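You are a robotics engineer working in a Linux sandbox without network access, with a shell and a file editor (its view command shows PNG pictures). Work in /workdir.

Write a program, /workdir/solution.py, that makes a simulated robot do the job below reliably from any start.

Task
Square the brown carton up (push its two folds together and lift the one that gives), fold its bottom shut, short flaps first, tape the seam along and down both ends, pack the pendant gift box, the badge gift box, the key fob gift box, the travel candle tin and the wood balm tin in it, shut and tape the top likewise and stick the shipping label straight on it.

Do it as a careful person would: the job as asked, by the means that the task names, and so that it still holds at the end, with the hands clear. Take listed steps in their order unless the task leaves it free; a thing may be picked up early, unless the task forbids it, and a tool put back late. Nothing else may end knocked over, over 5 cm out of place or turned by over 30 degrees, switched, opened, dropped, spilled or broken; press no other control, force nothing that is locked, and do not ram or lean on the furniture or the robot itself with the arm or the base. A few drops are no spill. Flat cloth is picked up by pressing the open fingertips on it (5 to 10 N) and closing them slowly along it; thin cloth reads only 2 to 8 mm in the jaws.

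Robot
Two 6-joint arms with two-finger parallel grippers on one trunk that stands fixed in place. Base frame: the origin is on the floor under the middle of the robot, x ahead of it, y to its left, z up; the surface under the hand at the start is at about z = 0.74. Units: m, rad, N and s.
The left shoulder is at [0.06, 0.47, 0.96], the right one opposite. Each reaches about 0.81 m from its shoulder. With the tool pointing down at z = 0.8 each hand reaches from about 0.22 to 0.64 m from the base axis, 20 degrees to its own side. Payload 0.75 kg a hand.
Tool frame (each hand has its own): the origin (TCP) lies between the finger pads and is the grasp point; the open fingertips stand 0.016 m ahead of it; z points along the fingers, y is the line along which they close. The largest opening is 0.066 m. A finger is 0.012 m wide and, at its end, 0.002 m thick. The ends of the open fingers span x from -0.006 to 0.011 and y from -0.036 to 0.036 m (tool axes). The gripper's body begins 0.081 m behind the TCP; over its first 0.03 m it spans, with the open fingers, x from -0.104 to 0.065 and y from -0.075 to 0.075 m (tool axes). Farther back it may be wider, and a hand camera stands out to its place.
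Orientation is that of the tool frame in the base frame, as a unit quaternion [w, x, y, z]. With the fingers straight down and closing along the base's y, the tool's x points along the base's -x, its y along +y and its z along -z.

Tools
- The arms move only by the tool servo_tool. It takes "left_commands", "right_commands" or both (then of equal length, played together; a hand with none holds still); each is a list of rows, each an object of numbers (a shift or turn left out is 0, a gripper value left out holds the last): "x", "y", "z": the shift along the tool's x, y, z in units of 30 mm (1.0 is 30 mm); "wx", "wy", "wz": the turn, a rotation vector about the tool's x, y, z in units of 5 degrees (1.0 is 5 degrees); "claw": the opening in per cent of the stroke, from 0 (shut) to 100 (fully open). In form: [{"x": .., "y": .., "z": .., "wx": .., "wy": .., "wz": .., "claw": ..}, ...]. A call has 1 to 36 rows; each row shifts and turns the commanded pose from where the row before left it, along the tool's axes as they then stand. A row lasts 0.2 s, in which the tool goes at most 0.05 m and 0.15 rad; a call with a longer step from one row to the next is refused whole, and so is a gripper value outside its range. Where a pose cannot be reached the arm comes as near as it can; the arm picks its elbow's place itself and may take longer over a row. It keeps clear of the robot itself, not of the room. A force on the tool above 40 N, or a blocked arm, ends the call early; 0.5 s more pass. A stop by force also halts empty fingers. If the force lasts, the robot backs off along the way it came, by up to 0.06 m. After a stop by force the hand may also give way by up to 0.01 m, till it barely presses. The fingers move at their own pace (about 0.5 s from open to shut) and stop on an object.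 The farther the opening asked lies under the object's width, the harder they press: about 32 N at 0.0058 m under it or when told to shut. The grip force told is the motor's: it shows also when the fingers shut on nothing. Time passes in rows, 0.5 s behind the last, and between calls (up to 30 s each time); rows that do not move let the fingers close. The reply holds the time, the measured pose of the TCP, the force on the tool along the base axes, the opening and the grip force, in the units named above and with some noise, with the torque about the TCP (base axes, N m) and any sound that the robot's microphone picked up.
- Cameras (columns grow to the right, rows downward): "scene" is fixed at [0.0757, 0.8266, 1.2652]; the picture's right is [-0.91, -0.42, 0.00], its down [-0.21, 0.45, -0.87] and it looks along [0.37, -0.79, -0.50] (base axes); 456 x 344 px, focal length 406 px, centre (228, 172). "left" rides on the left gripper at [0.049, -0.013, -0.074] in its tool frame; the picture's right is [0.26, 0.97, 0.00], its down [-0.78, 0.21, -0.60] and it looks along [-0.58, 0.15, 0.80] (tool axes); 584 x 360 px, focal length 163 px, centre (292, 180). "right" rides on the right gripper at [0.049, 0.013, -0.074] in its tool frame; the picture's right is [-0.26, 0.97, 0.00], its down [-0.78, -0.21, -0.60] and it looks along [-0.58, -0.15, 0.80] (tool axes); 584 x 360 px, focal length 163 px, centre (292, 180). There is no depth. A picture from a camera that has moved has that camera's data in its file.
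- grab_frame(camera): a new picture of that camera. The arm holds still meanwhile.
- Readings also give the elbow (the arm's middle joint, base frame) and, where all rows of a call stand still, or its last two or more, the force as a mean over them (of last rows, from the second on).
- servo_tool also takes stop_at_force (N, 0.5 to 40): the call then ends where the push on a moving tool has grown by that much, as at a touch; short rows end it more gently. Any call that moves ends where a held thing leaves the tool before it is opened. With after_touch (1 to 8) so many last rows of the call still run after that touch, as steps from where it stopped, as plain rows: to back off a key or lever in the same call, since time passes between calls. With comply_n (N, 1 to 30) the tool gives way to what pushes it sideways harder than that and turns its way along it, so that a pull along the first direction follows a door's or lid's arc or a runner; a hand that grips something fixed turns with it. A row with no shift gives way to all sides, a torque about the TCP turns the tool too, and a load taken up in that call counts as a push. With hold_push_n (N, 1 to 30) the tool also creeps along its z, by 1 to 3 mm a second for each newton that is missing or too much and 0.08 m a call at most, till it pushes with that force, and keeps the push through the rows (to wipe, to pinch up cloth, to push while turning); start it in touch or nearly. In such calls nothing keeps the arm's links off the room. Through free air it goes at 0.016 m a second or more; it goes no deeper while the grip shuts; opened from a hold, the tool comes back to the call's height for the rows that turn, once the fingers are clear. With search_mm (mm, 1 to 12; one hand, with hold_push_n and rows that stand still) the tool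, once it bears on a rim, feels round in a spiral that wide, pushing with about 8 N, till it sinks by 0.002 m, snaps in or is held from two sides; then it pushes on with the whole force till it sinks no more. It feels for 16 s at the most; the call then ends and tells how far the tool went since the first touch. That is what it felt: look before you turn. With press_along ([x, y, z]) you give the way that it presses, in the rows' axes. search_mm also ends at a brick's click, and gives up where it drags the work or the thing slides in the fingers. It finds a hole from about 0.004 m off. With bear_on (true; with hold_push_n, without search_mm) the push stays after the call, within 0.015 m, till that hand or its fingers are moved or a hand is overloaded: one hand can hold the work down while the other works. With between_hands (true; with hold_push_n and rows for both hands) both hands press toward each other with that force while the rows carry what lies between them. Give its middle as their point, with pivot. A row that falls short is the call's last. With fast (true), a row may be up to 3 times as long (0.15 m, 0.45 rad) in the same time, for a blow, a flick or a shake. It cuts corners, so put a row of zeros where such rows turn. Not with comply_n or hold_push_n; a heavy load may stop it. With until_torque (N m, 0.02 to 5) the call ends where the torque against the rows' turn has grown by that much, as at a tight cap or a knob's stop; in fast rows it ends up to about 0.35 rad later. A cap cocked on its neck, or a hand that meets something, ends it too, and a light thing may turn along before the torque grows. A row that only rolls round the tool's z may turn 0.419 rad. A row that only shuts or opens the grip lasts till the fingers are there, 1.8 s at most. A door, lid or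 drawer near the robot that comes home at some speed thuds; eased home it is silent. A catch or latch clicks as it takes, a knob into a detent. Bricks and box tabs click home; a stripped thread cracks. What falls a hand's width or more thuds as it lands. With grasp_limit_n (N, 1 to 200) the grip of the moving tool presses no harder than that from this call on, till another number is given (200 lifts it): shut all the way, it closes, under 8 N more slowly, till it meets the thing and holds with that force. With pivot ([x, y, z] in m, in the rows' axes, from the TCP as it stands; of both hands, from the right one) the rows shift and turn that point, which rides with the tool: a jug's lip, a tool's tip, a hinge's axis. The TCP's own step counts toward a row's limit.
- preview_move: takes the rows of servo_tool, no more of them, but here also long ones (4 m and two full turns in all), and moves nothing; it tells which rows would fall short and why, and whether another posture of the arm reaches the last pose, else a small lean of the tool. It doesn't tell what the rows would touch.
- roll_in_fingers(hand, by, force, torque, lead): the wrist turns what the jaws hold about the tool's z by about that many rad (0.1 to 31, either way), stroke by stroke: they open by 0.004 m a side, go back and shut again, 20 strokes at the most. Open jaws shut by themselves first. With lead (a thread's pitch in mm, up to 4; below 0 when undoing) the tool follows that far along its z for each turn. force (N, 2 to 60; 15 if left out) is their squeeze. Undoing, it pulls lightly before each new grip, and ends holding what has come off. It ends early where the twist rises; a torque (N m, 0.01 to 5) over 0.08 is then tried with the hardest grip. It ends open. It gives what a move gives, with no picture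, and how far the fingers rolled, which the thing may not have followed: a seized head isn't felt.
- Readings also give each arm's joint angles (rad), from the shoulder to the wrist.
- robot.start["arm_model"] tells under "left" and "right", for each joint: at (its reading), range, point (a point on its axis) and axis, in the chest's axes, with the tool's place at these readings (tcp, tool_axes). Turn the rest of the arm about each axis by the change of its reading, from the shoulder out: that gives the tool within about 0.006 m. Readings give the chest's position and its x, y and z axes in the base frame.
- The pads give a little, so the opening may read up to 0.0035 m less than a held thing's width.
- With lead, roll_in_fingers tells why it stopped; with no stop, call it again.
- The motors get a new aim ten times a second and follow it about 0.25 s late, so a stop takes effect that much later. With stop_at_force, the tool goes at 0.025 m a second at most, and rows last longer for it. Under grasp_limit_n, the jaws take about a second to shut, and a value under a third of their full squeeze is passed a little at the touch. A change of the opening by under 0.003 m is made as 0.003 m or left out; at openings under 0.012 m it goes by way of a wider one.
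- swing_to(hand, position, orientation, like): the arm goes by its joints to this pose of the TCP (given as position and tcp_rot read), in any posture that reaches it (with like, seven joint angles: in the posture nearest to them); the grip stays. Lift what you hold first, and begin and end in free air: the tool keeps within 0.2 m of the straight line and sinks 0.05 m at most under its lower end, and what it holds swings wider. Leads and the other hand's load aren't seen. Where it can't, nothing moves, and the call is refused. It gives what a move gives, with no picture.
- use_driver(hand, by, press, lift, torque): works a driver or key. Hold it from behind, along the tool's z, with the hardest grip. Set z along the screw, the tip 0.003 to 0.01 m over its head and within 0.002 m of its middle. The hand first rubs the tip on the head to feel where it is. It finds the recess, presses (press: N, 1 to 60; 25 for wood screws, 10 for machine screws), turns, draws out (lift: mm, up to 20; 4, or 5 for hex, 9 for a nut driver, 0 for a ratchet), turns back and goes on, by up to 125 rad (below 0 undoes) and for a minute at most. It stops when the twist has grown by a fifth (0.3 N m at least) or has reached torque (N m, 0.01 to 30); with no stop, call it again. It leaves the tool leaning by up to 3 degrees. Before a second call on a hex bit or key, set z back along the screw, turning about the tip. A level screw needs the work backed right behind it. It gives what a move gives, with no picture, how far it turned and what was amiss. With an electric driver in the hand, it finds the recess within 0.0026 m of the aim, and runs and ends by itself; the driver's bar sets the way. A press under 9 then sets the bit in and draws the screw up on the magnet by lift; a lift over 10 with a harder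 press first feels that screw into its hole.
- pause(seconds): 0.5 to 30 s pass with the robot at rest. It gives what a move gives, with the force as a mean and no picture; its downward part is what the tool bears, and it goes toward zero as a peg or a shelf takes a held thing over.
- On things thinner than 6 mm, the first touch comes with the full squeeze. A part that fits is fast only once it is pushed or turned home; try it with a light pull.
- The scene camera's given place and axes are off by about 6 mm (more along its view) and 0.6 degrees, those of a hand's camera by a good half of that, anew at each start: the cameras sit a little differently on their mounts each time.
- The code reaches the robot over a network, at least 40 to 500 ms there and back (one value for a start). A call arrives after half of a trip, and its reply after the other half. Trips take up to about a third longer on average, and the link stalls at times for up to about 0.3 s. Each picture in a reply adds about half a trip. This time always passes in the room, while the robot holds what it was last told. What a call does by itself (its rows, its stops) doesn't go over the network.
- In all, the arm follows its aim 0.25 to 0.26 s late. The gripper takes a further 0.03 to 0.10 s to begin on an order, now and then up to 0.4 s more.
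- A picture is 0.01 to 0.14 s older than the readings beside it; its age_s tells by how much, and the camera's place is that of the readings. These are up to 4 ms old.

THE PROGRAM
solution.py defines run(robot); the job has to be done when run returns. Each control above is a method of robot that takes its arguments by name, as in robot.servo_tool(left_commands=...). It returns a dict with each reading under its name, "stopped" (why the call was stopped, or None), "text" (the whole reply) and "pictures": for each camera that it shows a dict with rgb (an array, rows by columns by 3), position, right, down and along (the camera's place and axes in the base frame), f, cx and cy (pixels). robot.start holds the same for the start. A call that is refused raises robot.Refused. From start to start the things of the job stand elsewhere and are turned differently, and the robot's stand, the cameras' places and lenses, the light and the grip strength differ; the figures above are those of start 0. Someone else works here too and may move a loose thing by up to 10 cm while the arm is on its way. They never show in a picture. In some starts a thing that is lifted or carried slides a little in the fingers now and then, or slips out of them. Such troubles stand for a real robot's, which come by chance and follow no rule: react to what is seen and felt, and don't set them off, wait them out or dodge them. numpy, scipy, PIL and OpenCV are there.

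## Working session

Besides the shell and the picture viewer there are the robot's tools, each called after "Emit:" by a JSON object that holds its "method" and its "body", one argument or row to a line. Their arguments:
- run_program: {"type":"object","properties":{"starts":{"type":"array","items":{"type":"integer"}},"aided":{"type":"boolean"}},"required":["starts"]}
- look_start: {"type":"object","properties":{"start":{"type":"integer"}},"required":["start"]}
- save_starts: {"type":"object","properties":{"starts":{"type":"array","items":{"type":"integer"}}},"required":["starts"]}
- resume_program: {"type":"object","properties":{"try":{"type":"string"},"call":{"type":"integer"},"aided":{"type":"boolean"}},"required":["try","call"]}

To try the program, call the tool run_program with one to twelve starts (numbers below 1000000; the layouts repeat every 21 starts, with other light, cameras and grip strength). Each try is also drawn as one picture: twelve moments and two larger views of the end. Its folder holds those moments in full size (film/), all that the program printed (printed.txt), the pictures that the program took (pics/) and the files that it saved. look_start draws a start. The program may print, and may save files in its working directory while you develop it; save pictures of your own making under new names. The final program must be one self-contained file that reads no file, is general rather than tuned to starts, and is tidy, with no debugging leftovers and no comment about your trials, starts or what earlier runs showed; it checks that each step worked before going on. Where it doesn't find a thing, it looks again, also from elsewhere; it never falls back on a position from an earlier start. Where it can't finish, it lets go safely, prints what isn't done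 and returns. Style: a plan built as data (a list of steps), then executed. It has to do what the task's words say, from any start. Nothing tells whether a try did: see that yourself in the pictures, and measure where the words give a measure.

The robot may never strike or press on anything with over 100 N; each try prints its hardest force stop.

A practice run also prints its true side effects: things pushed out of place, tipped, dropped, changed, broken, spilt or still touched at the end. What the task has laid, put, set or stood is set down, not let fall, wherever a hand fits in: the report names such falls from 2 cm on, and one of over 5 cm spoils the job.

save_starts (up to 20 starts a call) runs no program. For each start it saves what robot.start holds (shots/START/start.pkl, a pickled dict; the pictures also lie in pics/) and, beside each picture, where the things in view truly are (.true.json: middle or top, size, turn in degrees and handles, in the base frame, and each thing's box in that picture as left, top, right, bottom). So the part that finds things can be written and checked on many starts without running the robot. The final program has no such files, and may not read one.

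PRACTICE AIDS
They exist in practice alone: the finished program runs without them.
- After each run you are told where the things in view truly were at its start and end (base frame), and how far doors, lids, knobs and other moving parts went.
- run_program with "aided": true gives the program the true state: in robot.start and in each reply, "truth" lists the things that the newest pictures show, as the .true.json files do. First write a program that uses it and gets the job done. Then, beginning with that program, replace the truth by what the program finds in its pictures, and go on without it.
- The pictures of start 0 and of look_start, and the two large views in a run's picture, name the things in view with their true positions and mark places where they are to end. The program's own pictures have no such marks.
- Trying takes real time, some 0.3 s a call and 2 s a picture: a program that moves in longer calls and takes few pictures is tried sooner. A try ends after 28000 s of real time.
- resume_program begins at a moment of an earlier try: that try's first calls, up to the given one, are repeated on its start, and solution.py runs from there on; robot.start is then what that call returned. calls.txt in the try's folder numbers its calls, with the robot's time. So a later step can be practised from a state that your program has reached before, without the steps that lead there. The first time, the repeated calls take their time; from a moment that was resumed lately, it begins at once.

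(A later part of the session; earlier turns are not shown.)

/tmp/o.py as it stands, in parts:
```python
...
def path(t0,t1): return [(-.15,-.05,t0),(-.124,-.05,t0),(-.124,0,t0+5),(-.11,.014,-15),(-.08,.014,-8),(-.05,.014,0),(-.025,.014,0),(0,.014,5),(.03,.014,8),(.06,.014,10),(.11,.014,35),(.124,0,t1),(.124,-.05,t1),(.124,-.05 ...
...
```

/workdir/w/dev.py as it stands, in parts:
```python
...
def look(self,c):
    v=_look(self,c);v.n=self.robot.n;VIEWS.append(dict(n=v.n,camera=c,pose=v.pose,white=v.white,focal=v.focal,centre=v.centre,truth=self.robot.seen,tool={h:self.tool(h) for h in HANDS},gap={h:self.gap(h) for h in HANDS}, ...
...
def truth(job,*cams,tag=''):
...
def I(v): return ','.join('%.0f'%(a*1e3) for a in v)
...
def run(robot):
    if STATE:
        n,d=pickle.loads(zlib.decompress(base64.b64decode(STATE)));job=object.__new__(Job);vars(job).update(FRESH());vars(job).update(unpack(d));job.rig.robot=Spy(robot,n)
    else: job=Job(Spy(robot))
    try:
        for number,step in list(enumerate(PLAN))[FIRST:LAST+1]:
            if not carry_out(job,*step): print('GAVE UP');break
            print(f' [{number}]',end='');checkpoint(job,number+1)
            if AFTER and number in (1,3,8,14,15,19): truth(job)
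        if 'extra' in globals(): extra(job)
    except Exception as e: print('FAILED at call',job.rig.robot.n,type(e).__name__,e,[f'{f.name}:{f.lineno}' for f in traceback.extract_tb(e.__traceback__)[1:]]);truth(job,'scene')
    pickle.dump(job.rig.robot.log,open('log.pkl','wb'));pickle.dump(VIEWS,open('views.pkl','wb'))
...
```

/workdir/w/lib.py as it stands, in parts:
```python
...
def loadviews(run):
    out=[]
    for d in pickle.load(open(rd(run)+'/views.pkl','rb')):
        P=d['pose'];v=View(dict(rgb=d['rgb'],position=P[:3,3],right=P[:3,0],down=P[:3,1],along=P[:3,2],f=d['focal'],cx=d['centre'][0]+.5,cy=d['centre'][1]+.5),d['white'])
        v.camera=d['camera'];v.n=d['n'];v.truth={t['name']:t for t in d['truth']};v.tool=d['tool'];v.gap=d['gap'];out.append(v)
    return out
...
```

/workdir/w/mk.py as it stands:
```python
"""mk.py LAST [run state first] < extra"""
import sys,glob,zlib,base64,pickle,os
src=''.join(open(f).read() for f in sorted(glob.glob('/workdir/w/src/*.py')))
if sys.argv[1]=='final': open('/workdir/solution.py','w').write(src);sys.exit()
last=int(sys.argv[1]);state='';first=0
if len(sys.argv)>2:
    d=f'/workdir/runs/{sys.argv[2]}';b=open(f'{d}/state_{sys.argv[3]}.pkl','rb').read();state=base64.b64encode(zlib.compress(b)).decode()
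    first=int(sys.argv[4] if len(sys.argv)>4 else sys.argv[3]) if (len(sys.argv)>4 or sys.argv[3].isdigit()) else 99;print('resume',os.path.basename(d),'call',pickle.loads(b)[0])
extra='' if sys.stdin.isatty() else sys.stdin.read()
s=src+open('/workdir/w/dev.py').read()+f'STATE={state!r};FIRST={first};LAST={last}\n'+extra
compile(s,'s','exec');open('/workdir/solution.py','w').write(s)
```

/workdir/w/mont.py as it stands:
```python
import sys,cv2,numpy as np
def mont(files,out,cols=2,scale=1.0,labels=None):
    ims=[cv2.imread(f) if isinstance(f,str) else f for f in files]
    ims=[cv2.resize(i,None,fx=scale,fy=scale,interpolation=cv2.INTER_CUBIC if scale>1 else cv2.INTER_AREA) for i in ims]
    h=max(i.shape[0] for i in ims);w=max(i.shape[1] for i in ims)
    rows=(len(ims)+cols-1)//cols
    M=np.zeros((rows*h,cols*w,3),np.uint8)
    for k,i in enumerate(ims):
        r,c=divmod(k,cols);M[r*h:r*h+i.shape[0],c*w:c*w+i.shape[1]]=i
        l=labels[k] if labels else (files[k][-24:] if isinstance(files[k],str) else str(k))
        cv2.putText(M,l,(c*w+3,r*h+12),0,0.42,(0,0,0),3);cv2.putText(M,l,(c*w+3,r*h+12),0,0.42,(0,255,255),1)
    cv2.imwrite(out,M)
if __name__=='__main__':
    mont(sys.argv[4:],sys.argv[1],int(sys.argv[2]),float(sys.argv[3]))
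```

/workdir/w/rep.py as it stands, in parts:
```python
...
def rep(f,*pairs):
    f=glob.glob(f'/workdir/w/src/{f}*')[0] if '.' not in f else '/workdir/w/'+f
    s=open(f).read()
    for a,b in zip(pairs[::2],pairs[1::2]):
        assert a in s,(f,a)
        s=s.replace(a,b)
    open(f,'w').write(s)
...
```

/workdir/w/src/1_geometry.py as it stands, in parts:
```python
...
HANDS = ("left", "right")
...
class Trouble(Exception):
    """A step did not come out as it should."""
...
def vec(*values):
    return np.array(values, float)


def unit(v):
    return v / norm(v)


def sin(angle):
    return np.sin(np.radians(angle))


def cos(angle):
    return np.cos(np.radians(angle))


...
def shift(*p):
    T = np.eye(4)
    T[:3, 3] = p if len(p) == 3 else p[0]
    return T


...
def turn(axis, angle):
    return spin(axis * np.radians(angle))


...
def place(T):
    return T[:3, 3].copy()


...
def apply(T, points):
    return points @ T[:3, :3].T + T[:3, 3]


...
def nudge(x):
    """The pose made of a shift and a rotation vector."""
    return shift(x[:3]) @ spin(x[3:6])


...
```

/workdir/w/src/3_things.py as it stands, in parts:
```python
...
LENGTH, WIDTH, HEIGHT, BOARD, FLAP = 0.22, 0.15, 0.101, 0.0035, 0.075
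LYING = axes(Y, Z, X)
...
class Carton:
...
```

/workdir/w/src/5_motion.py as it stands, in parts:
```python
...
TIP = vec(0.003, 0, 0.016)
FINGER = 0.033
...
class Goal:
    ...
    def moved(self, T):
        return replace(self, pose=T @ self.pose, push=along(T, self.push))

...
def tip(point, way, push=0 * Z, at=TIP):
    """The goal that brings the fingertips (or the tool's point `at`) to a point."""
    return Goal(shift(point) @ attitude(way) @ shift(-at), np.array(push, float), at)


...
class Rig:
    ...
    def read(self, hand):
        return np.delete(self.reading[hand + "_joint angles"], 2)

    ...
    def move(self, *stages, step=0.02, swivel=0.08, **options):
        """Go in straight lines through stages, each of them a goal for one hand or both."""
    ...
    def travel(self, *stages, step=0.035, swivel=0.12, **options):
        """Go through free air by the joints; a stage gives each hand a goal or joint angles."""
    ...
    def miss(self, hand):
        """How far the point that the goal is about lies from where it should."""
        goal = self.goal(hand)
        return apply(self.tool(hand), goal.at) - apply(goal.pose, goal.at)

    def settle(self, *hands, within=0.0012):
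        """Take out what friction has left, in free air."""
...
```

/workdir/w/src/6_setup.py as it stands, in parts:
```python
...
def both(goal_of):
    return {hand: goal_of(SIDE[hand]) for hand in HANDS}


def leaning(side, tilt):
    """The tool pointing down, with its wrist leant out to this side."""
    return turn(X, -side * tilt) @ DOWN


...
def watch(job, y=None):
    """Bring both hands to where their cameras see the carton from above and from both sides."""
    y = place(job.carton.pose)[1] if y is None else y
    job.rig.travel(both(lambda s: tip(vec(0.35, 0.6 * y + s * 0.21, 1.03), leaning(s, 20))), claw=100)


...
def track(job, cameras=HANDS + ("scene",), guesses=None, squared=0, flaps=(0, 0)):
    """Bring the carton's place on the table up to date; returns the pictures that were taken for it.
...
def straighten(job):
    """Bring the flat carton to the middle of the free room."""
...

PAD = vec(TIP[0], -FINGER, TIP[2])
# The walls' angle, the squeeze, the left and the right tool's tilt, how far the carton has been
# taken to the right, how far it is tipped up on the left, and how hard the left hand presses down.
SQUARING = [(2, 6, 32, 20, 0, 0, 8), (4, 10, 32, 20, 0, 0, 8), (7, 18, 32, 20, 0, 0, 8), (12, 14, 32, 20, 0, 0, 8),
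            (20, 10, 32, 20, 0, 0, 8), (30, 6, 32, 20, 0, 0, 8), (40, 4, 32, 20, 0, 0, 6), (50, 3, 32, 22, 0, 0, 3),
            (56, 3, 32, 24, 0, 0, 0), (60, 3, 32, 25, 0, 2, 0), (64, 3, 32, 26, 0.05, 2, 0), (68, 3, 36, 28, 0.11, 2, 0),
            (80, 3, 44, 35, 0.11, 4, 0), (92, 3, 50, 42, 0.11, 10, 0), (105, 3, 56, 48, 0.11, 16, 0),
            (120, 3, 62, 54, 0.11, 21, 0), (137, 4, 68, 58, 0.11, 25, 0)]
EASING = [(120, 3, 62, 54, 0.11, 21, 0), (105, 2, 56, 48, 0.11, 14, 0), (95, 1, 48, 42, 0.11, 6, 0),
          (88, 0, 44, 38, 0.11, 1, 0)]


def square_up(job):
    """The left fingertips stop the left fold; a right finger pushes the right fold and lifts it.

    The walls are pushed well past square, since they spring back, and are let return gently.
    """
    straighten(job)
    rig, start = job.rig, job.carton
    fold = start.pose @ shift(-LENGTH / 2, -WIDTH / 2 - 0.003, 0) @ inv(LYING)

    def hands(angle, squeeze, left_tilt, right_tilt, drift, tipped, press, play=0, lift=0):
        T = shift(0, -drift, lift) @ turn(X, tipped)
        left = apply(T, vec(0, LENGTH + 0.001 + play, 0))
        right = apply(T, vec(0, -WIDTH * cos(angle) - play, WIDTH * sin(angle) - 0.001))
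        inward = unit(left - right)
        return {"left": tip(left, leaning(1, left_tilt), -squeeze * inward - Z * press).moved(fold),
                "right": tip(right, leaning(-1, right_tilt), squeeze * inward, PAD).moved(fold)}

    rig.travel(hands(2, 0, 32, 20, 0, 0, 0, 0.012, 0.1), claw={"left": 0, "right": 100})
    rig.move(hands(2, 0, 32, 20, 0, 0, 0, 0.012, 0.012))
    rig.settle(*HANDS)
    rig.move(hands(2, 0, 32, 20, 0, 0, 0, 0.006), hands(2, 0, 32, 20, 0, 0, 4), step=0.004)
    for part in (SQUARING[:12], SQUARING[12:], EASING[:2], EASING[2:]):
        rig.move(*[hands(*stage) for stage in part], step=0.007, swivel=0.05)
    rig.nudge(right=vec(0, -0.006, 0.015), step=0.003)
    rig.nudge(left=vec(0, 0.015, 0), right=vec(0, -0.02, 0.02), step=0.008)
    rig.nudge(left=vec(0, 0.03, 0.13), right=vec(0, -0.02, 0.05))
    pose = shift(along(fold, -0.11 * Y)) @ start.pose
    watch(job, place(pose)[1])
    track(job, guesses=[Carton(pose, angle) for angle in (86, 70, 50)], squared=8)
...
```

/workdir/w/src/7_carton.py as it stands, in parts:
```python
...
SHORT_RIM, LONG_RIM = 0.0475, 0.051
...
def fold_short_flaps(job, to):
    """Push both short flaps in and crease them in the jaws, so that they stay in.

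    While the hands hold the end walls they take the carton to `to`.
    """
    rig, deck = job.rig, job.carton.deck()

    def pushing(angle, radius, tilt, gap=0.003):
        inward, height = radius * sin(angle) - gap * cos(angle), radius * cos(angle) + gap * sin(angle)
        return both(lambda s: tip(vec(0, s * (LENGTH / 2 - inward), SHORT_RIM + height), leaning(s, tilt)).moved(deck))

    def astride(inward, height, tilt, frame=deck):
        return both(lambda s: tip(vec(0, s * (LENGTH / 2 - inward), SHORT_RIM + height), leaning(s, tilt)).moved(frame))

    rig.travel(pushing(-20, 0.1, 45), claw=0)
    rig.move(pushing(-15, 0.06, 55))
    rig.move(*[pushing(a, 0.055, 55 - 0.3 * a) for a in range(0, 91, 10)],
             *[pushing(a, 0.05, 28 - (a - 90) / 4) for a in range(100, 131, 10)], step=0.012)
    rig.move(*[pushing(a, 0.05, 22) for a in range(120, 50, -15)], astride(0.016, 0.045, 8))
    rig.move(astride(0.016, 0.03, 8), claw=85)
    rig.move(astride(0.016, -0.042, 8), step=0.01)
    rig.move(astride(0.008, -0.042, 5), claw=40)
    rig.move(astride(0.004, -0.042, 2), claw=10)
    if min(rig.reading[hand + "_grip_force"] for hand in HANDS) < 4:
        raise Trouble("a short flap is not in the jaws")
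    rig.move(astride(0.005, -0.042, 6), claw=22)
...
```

```bash
cd /workdir; python3 - <<'E'
exec(open('/workdir/w/lib.py').read())
for run in ['090_start%d'%s for s in (1,2,3,6,8,9,11)]+['089_start%d'%s for s in (0,1,2,3,6,8)]:
    o=[];
    for v in loadviews(run):
        if v.camera=='scene' and v.n<170 and 'brown carton left wall' in v.truth and v.truth['brown carton left wall']['now']>20: o.append('%d:%.1f/y%.0f'%(v.n,v.truth['brown carton left wall']['now'],v.truth.get('brown carton',{}).get('yaw',0)))
    print(run,*o)
E
cat > /tmp/e3.py <<'E'
def snap(job,tag):
    r=job.rig;r.look('scene');T={k[13:]:t for k,t in r.robot.T.items() if 'carton' in k and t['n']==r.robot.n}
    print(r.robot.n,tag,I(T['']['centre']) if '' in T else '',T.get('',{}).get('yaw'),T.get('',{}).get('tilt'),{''.join(w[0] for w in k.split()):round(t['now']) for k,t in T.items() if 'now' in t and (abs(t['now'])>1.5)},'miss',I(r.miss('left')),I(r.miss('right')))
E
(cat /tmp/e3.py; cat <<'E'
def extra(job):
    rig, deck = job.rig, job.carton.deck()
    def pushing(angle, radius, tilt, gap=0.003):
        inward, height = radius * sin(angle) - gap * cos(angle), radius * cos(angle) + gap * sin(angle)
        return both(lambda s: tip(vec(0, s * (LENGTH / 2 - inward), SHORT_RIM + height), leaning(s, tilt)).moved(deck))
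    rig.travel(pushing(-20, 0.1, 45), claw=0)
    rig.move(pushing(-15, 0.06, 50));snap(job,0)
    rig.move(pushing(25,.06,48),pushing(55,.057,42),step=.044,swivel=.13);snap(job,55)
    for a in (55,55,70,90): rig.move(pushing(a, 0.055, 55 - 0.3 * a),step=.012);snap(job,a)
E
) | python3 w/mk.py 2 090_start11 3
```

```text
090_start1 123:77.9/y-88 138:92.4/y-93 155:88.9/y-45 167:87.4/y-44
090_start2 71:77.9/y-91 86:88.8/y-93 106:88.5/y-44 117:87.4/y-44
090_start3 71:78.5/y-89 86:91.6/y-92 103:89.1/y-44 115:87.4/y-43
090_start6 63:77.9/y-90 78:90.4/y-92 95:88.7/y-44 105:87.4/y-43
090_start8 63:77.6/y-91 78:90.3/y-93 98:87.5/y-43 110:87.4/y-43
090_start9 65:78.5/y-90 80:91.6/y-92 100:88.5/y-44 112:87.4/y-43
090_start11 110:76.4/y-89 128:86.7/y-93 137:31.9/y-21 154:57.9/y-21 155:57.9/y-21 167:57.9/y-21 168:57.9/y-21
089_start0 62:79.4/y-91 77:88.5/y-90 94:88.1/y-43 106:87.4/y-43
089_start1 73:78.4/y-88 88:92.2/y-95 105:88.7/y-44 117:87.4/y-43
089_start2 69:77.7/y-91 84:91.9/y-93 101:88.1/y-43 113:87.4/y-43
089_start3 70:78.7/y-90 85:86.4/y-92 105:88.3/y-43 117:87.4/y-43
089_start6 65:78.1/y-89 80:90.8/y-92 97:88.3/y-43 109:87.4/y-43
089_start8 65:77.6/y-90 80:89.3/y-93 97:88.3/y-44 109:87.4/y-44
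resume 090_start11 call 128
```

Emit:
{"method": "resume_program", "body": {
  "try": "090_start11",
  "call": 128,
  "aided": true
}}

```text
start 11: the program ran to its end; ended at 226 s after 13 calls; force stops 0; side effects: order carton left bottom is still touched; order carton right bottom is still touched; picture: runs/095_start11/film.png
truly, at the start (base frame, m): brown carton middle [0.425, 0.105, 0.742], turned -90.0 degrees; pendant gift box middle [0.31, 0.295, 0.753], turned -86.0 degrees; brown carton inside top [0.38, 0.105, 0.818], turned -90.0 degrees; badge gift box middle [0.315, 0.39, 0.756], turned -96.0 degrees; key fob gift box middle [0.395, 0.3, 0.751], turned -93.0 degrees; travel candle tin middle [0.405, 0.4, 0.759], turned -90.0 degrees; wood balm tin middle [0.435, -0.39, 0.752], turned -90.0 degrees; shipping label middle [0.54, 0.34, 0.815], turned -90.0 degrees; brown carton back bottom flap middle [0.336, -0.045, 0.751], turned to 0.0 degrees (shut 90.0, open 0.0); brown carton back wall middle [0.425, -0.045, 0.751], turned to 178.0 degrees (shut 90.0, open 0.0); brown carton front bottom flap middle [0.336, 0.105, 0.742], turned to 0.0 degrees (shut 90.0, open 0.0); brown carton back top flap middle [0.514, -0.045, 0.751], turned to 0.0 degrees (shut 90.0, open 0.0); brown carton left bottom flap middle [0.34, 0.14, 0.748], turned to 0.0 degrees (shut 90.0, open 0.0); label feeder middle [0.566, 0.34, 0.777], turned -90.0 degrees; brown carton left wall middle [0.425, 0.14, 0.748], turned to 2.0 degrees (shut 90.0, open 0.0); brown carton front top flap middle [0.514, 0.105, 0.742], turned to 0.0 degrees (shut 90.0, open 0.0)
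truly, at the end (base frame, m): brown carton middle [0.309, 0.008, 0.866], turned -91.0 degrees; pendant gift box middle [0.31, 0.295, 0.753], turned -86.0 degrees; brown carton inside top [0.386, 0.007, 0.911], turned -91.0 degrees; badge gift box middle [0.315, 0.39, 0.756], turned -96.0 degrees; key fob gift box middle [0.392, 0.301, 0.751], turned -97.0 degrees; travel candle tin middle [0.405, 0.4, 0.759], turned -90.0 degrees; wood balm tin middle [0.435, -0.39, 0.752], turned -90.0 degrees; shipping label middle [0.54, 0.34, 0.815], turned -90.0 degrees; brown carton right bottom flap middle [0.387, -0.071, 0.92], turned to 79.1 degrees (shut 90.0, open 0.0); brown carton left bottom flap middle [0.385, 0.078, 0.922], turned to 77.2 degrees (shut 90.0, open 0.0); brown carton right wall middle [0.385, -0.108, 0.866], turned to 87.1 degrees (shut 90.0, open 0.0); brown carton left wall middle [0.387, 0.115, 0.866], turned to 87.1 degrees (shut 90.0, open 0.0); brown carton back bottom flap middle [0.464, -0.001, 0.955], turned to -2.3 degrees (shut 90.0, open 0.0); brown carton front bottom flap middle [0.308, 0.008, 0.955], turned to -1.7 degrees (shut 90.0, open 0.0); brown carton back wall middle [0.463, -0.001, 0.866], turned to 92.9 degrees (shut 90.0, open 0.0); brown carton right top flap middle [0.385, -0.108, 0.782], turned to 0.1 degrees (shut 90.0, open 0.0)
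truly, parts that move: brown carton back bottom flap turns from 90 (shut) to 0 (open) degrees: 0 at the start, -4.1 to 0 on the way, -2.3 at the end; brown carton back wall turns from 90 (shut) to 0 (open) degrees: 178 at the start, 92.9 to 178 on the way, 92.9 at the end; brown carton front bottom flap turns from 90 (shut) to 0 (open) degrees: 0 at the start, -3.6 to 0.8 on the way, -1.7 at the end; brown carton back top flap turns from 90 (shut) to 0 (open) degrees: 0 at the start, 0 to 0 on the way, 0 at the end; brown carton left bottom flap turns from 90 (shut) to 0 (open) degrees: 0 at the start, -0.4 to 77.2 on the way, 77.2 at the end; brown carton left wall turns from 90 (shut) to 0 (open) degrees: 2 at the start, 2 to 87.1 on the way, 87.1 at the end; brown carton front top flap turns from 90 (shut) to 0 (open) degrees: 0 at the start, 0 to 0 on the way, 0 at the end; brown carton right bottom flap turns from 90 (shut) to 0 (open) degrees: 0.4 at the start, 0.4 to 79.1 on the way, 79.1 at the end
131 0 303,6,866 -93.0 90 {'rw': 87, 'lw': 87, 'bw': 93} miss 0,1,0 -1,0,-0
133 55 312,9,866 -90.0 90 {'rbf': 45, 'lbf': 44, 'rw': 84, 'lw': 84, 'bbf': -2, 'fbf': -2, 'bw': 96} miss 9,8,2 8,-7,3
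135 55 311,9,866 -90.0 90 {'rbf': 45, 'lbf': 44, 'rw': 84, 'lw': 84, 'bbf': -2, 'fbf': -2, 'bw': 96} miss 8,5,3 8,-5,3
137 55 311,9,866 -90.0 90 {'rbf': 45, 'lbf': 44, 'rw': 84, 'lw': 84, 'bbf': -2, 'fbf': -2, 'bw': 96} miss 8,6,2 7,-5,3
139 70 311,8,866 -90.0 90 {'rbf': 58, 'lbf': 56, 'rw': 85, 'lw': 85, 'bbf': -4, 'fbf': -4, 'bw': 95} miss 9,5,7 7,-4,6
141 90 309,8,866 -91.0 90 {'rbf': 79, 'lbf': 77, 'rw': 87, 'lw': 87, 'bbf': -2, 'fbf': -2, 'bw': 93} miss 8,3,6 4,0,7
```

```bash
cd /workdir; cat w/rep.py; python3 - <<'E'
import sys;sys.path.insert(0,'/workdir/w');from rep import *
f='/workdir/w/src/6_setup.py';s=open(f).read()
a=s.index('PAD = vec(TIP[0]')
s=s[:a]+'''PAD = vec(TIP[0], -FINGER, TIP[2])
# The walls' angle, the squeeze, the left and the right tool's tilt, how far the carton has been
# taken to the right, how far it is tipped up on the left, and how hard the left hand presses down.
OPENING = [(2, 6, 32, 20, 0, 0, 8), (3, 12, 32, 20, 0, 0, 8), (5, 18, 32, 20, 0, 0, 8), (11, 16, 32, 20, 0, 0, 8),
           (20, 10, 32, 20, 0, 0, 8), (30, 6, 32, 20, 0, 0, 8), (40, 4, 32, 20, 0, 0, 6)]
RAISING = [(50, 3, 32, 22, 0, 0, 3), (56, 3, 32, 24, 0, 0, 0), (60, 3, 32, 25, 0, 2, 0), (64, 3, 32, 26, 0.05, 2, 0),
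           (68, 3, 36, 28, 0.11, 2, 0)]
CREASING = [(80, 3, 44, 35, 0.11, 4, 0), (92, 3, 50, 42, 0.11, 10, 0), (105, 3, 56, 48, 0.11, 16, 0),
            (120, 3, 62, 54, 0.11, 21, 0), (137, 4, 68, 58, 0.11, 25, 0)]
EASING = [(120, 3, 62, 54, 0.11, 21, 0), (105, 2, 56, 48, 0.11, 14, 0), (95, 1, 48, 42, 0.11, 6, 0),
          (88, 0, 44, 38, 0.11, 1, 0)]


def at_folds(flat, bite, angle, squeeze, left_tilt, right_tilt, drift, tipped, press, play=0, lift=0):
    """The stage with the left fingertips at the left fold, and a right fingertip `bite` up the right fold."""
    frame = flat.pose @ shift(-LENGTH / 2, -WIDTH / 2 - 0.003, 0) @ inv(LYING)
    T = shift(0, -drift, lift) @ turn(X, tipped)
    left = apply(T, vec(0, LENGTH + 0.001 + play, 0))
    right = apply(T, vec(0, -WIDTH * cos(angle) - play, WIDTH * sin(angle) + bite))
    inward = unit(left - right)
    return {"left": tip(left, leaning(1, left_tilt), -squeeze * inward - Z * press).moved(frame),
            "right": tip(right, leaning(-1, right_tilt), squeeze * inward, PAD).moved(frame)}


def open_walls(job):
    """Push the folds together and lift the right one; returns the stages to go on with.

    The walls give only if the push meets the folds near their creases, so several heights are tried.
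    """
    rig = job.rig
    for bite in (0.0015, 0.003, 0):
        straighten(job)
        hands = partial(at_folds, job.carton, bite)
        flat = partial(hands, 2, 0, 32, 20, 0, 0)
        rig.travel(flat(0, 0.012, 0.1), claw={"left": 6, "right": 100})
        rig.move(flat(0, 0.012, 0.012))
        rig.settle(*HANDS)
        rig.move(flat(0, 0.006), flat(4), step=0.004)
        rig.move(*[hands(*stage) for stage in OPENING], step=0.007)
        print('span %.0f' % ((rig.miss("left") - rig.miss("right"))[1] * 1e3), end='')
        if abs(rig.miss("left")[1] - rig.miss("right")[1]) < 0.01:
            return hands
        rig.move(*[hands(angle, 3, 32, 20, 0, 0, 4) for angle in (30, 20, 10, 2)], flat(0, 0.012), flat(0, 0.012, 0.1), step=0.008)
    raise Trouble("the walls do not open")


def square_up(job):
    """Push the walls well past square, since they spring back, and let them return gently."""
    rig, hands = job.rig, open_walls(job)
    for stages in (RAISING, CREASING, EASING):
        rig.move(*[hands(*stage) for stage in stages], step=0.007, swivel=0.05)
    rig.nudge(left=vec(0, 0.012, 0.03), step=0.004)
    rig.nudge(left=vec(0, 0.08, 0.1))
    rig.nudge(right=vec(0, 0.025, 0), step=0.004)
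    rig.nudge(right=vec(0, -0.01, 0.015), step=0.003)
    rig.nudge(right=vec(0, -0.04, 0.07))
    pose = shift(-0.06 * Y) @ job.carton.pose
    watch(job, place(pose)[1])
    track(job, guesses=[Carton(pose, angle) for angle in (86, 70, 50)], squared=8)
    if job.carton.squared < 65:
        raise Trouble("the walls have sprung back")
'''
open(f,'w').write(s)
rep('7_','''    rig.move(pushing(-15, 0.06, 55))
    rig.move(*[pushing(a, 0.055, 55 - 0.3 * a) for a in range(0, 91, 10)],
''','''    rig.move(pushing(-15, 0.06, 50))
    rig.move(pushing(25, 0.06, 47), pushing(55, 0.057, 41), step=0.044, swivel=0.13)
    rig.move(*[pushing(a, 0.055, 55 - 0.3 * a) for a in range(60, 91, 10)],
''')
rep('7_','''    While the hands hold the end walls they take the carton to `to`.''','''    The push begins briskly, since the open tube shears under a slow one. While the hands hold
    the end walls they take the carton to `to`.''')
rep('7_','''    rig.settle(*HANDS)
    rig.move(hands(start, 0), hands''','''    print(' z%.0f,%.0f' % (rig.miss("left")[2] * 1e3, rig.miss("right")[2] * 1e3), end='')
    rig.settle(*HANDS)
    rig.move(hands(start, 0), hands''')
E
sed -i 's/number in (1,3,8,14,15,19)/number in (1,2,3,8,14,15,19)/' w/dev.py
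python3 w/mk.py 3 </dev/null
```

```text
import glob
def rep(f,*pairs):
    f=glob.glob(f'/workdir/w/src/{f}*')[0] if '.' not in f else '/workdir/w/'+f
    s=open(f).read()
    for a,b in zip(pairs[::2],pairs[1::2]):
        assert a in s,(f,a)
        s=s.replace(a,b)
    open(f,'w').write(s)
def between(f,a,b,new):
    f=glob.glob(f'/workdir/w/src/{f}*')[0];s=open(f).read();i=s.index(a);j=s.index(b,i) if b else len(s)
    open(f,'w').write(s[:i]+new+s[j:])
```

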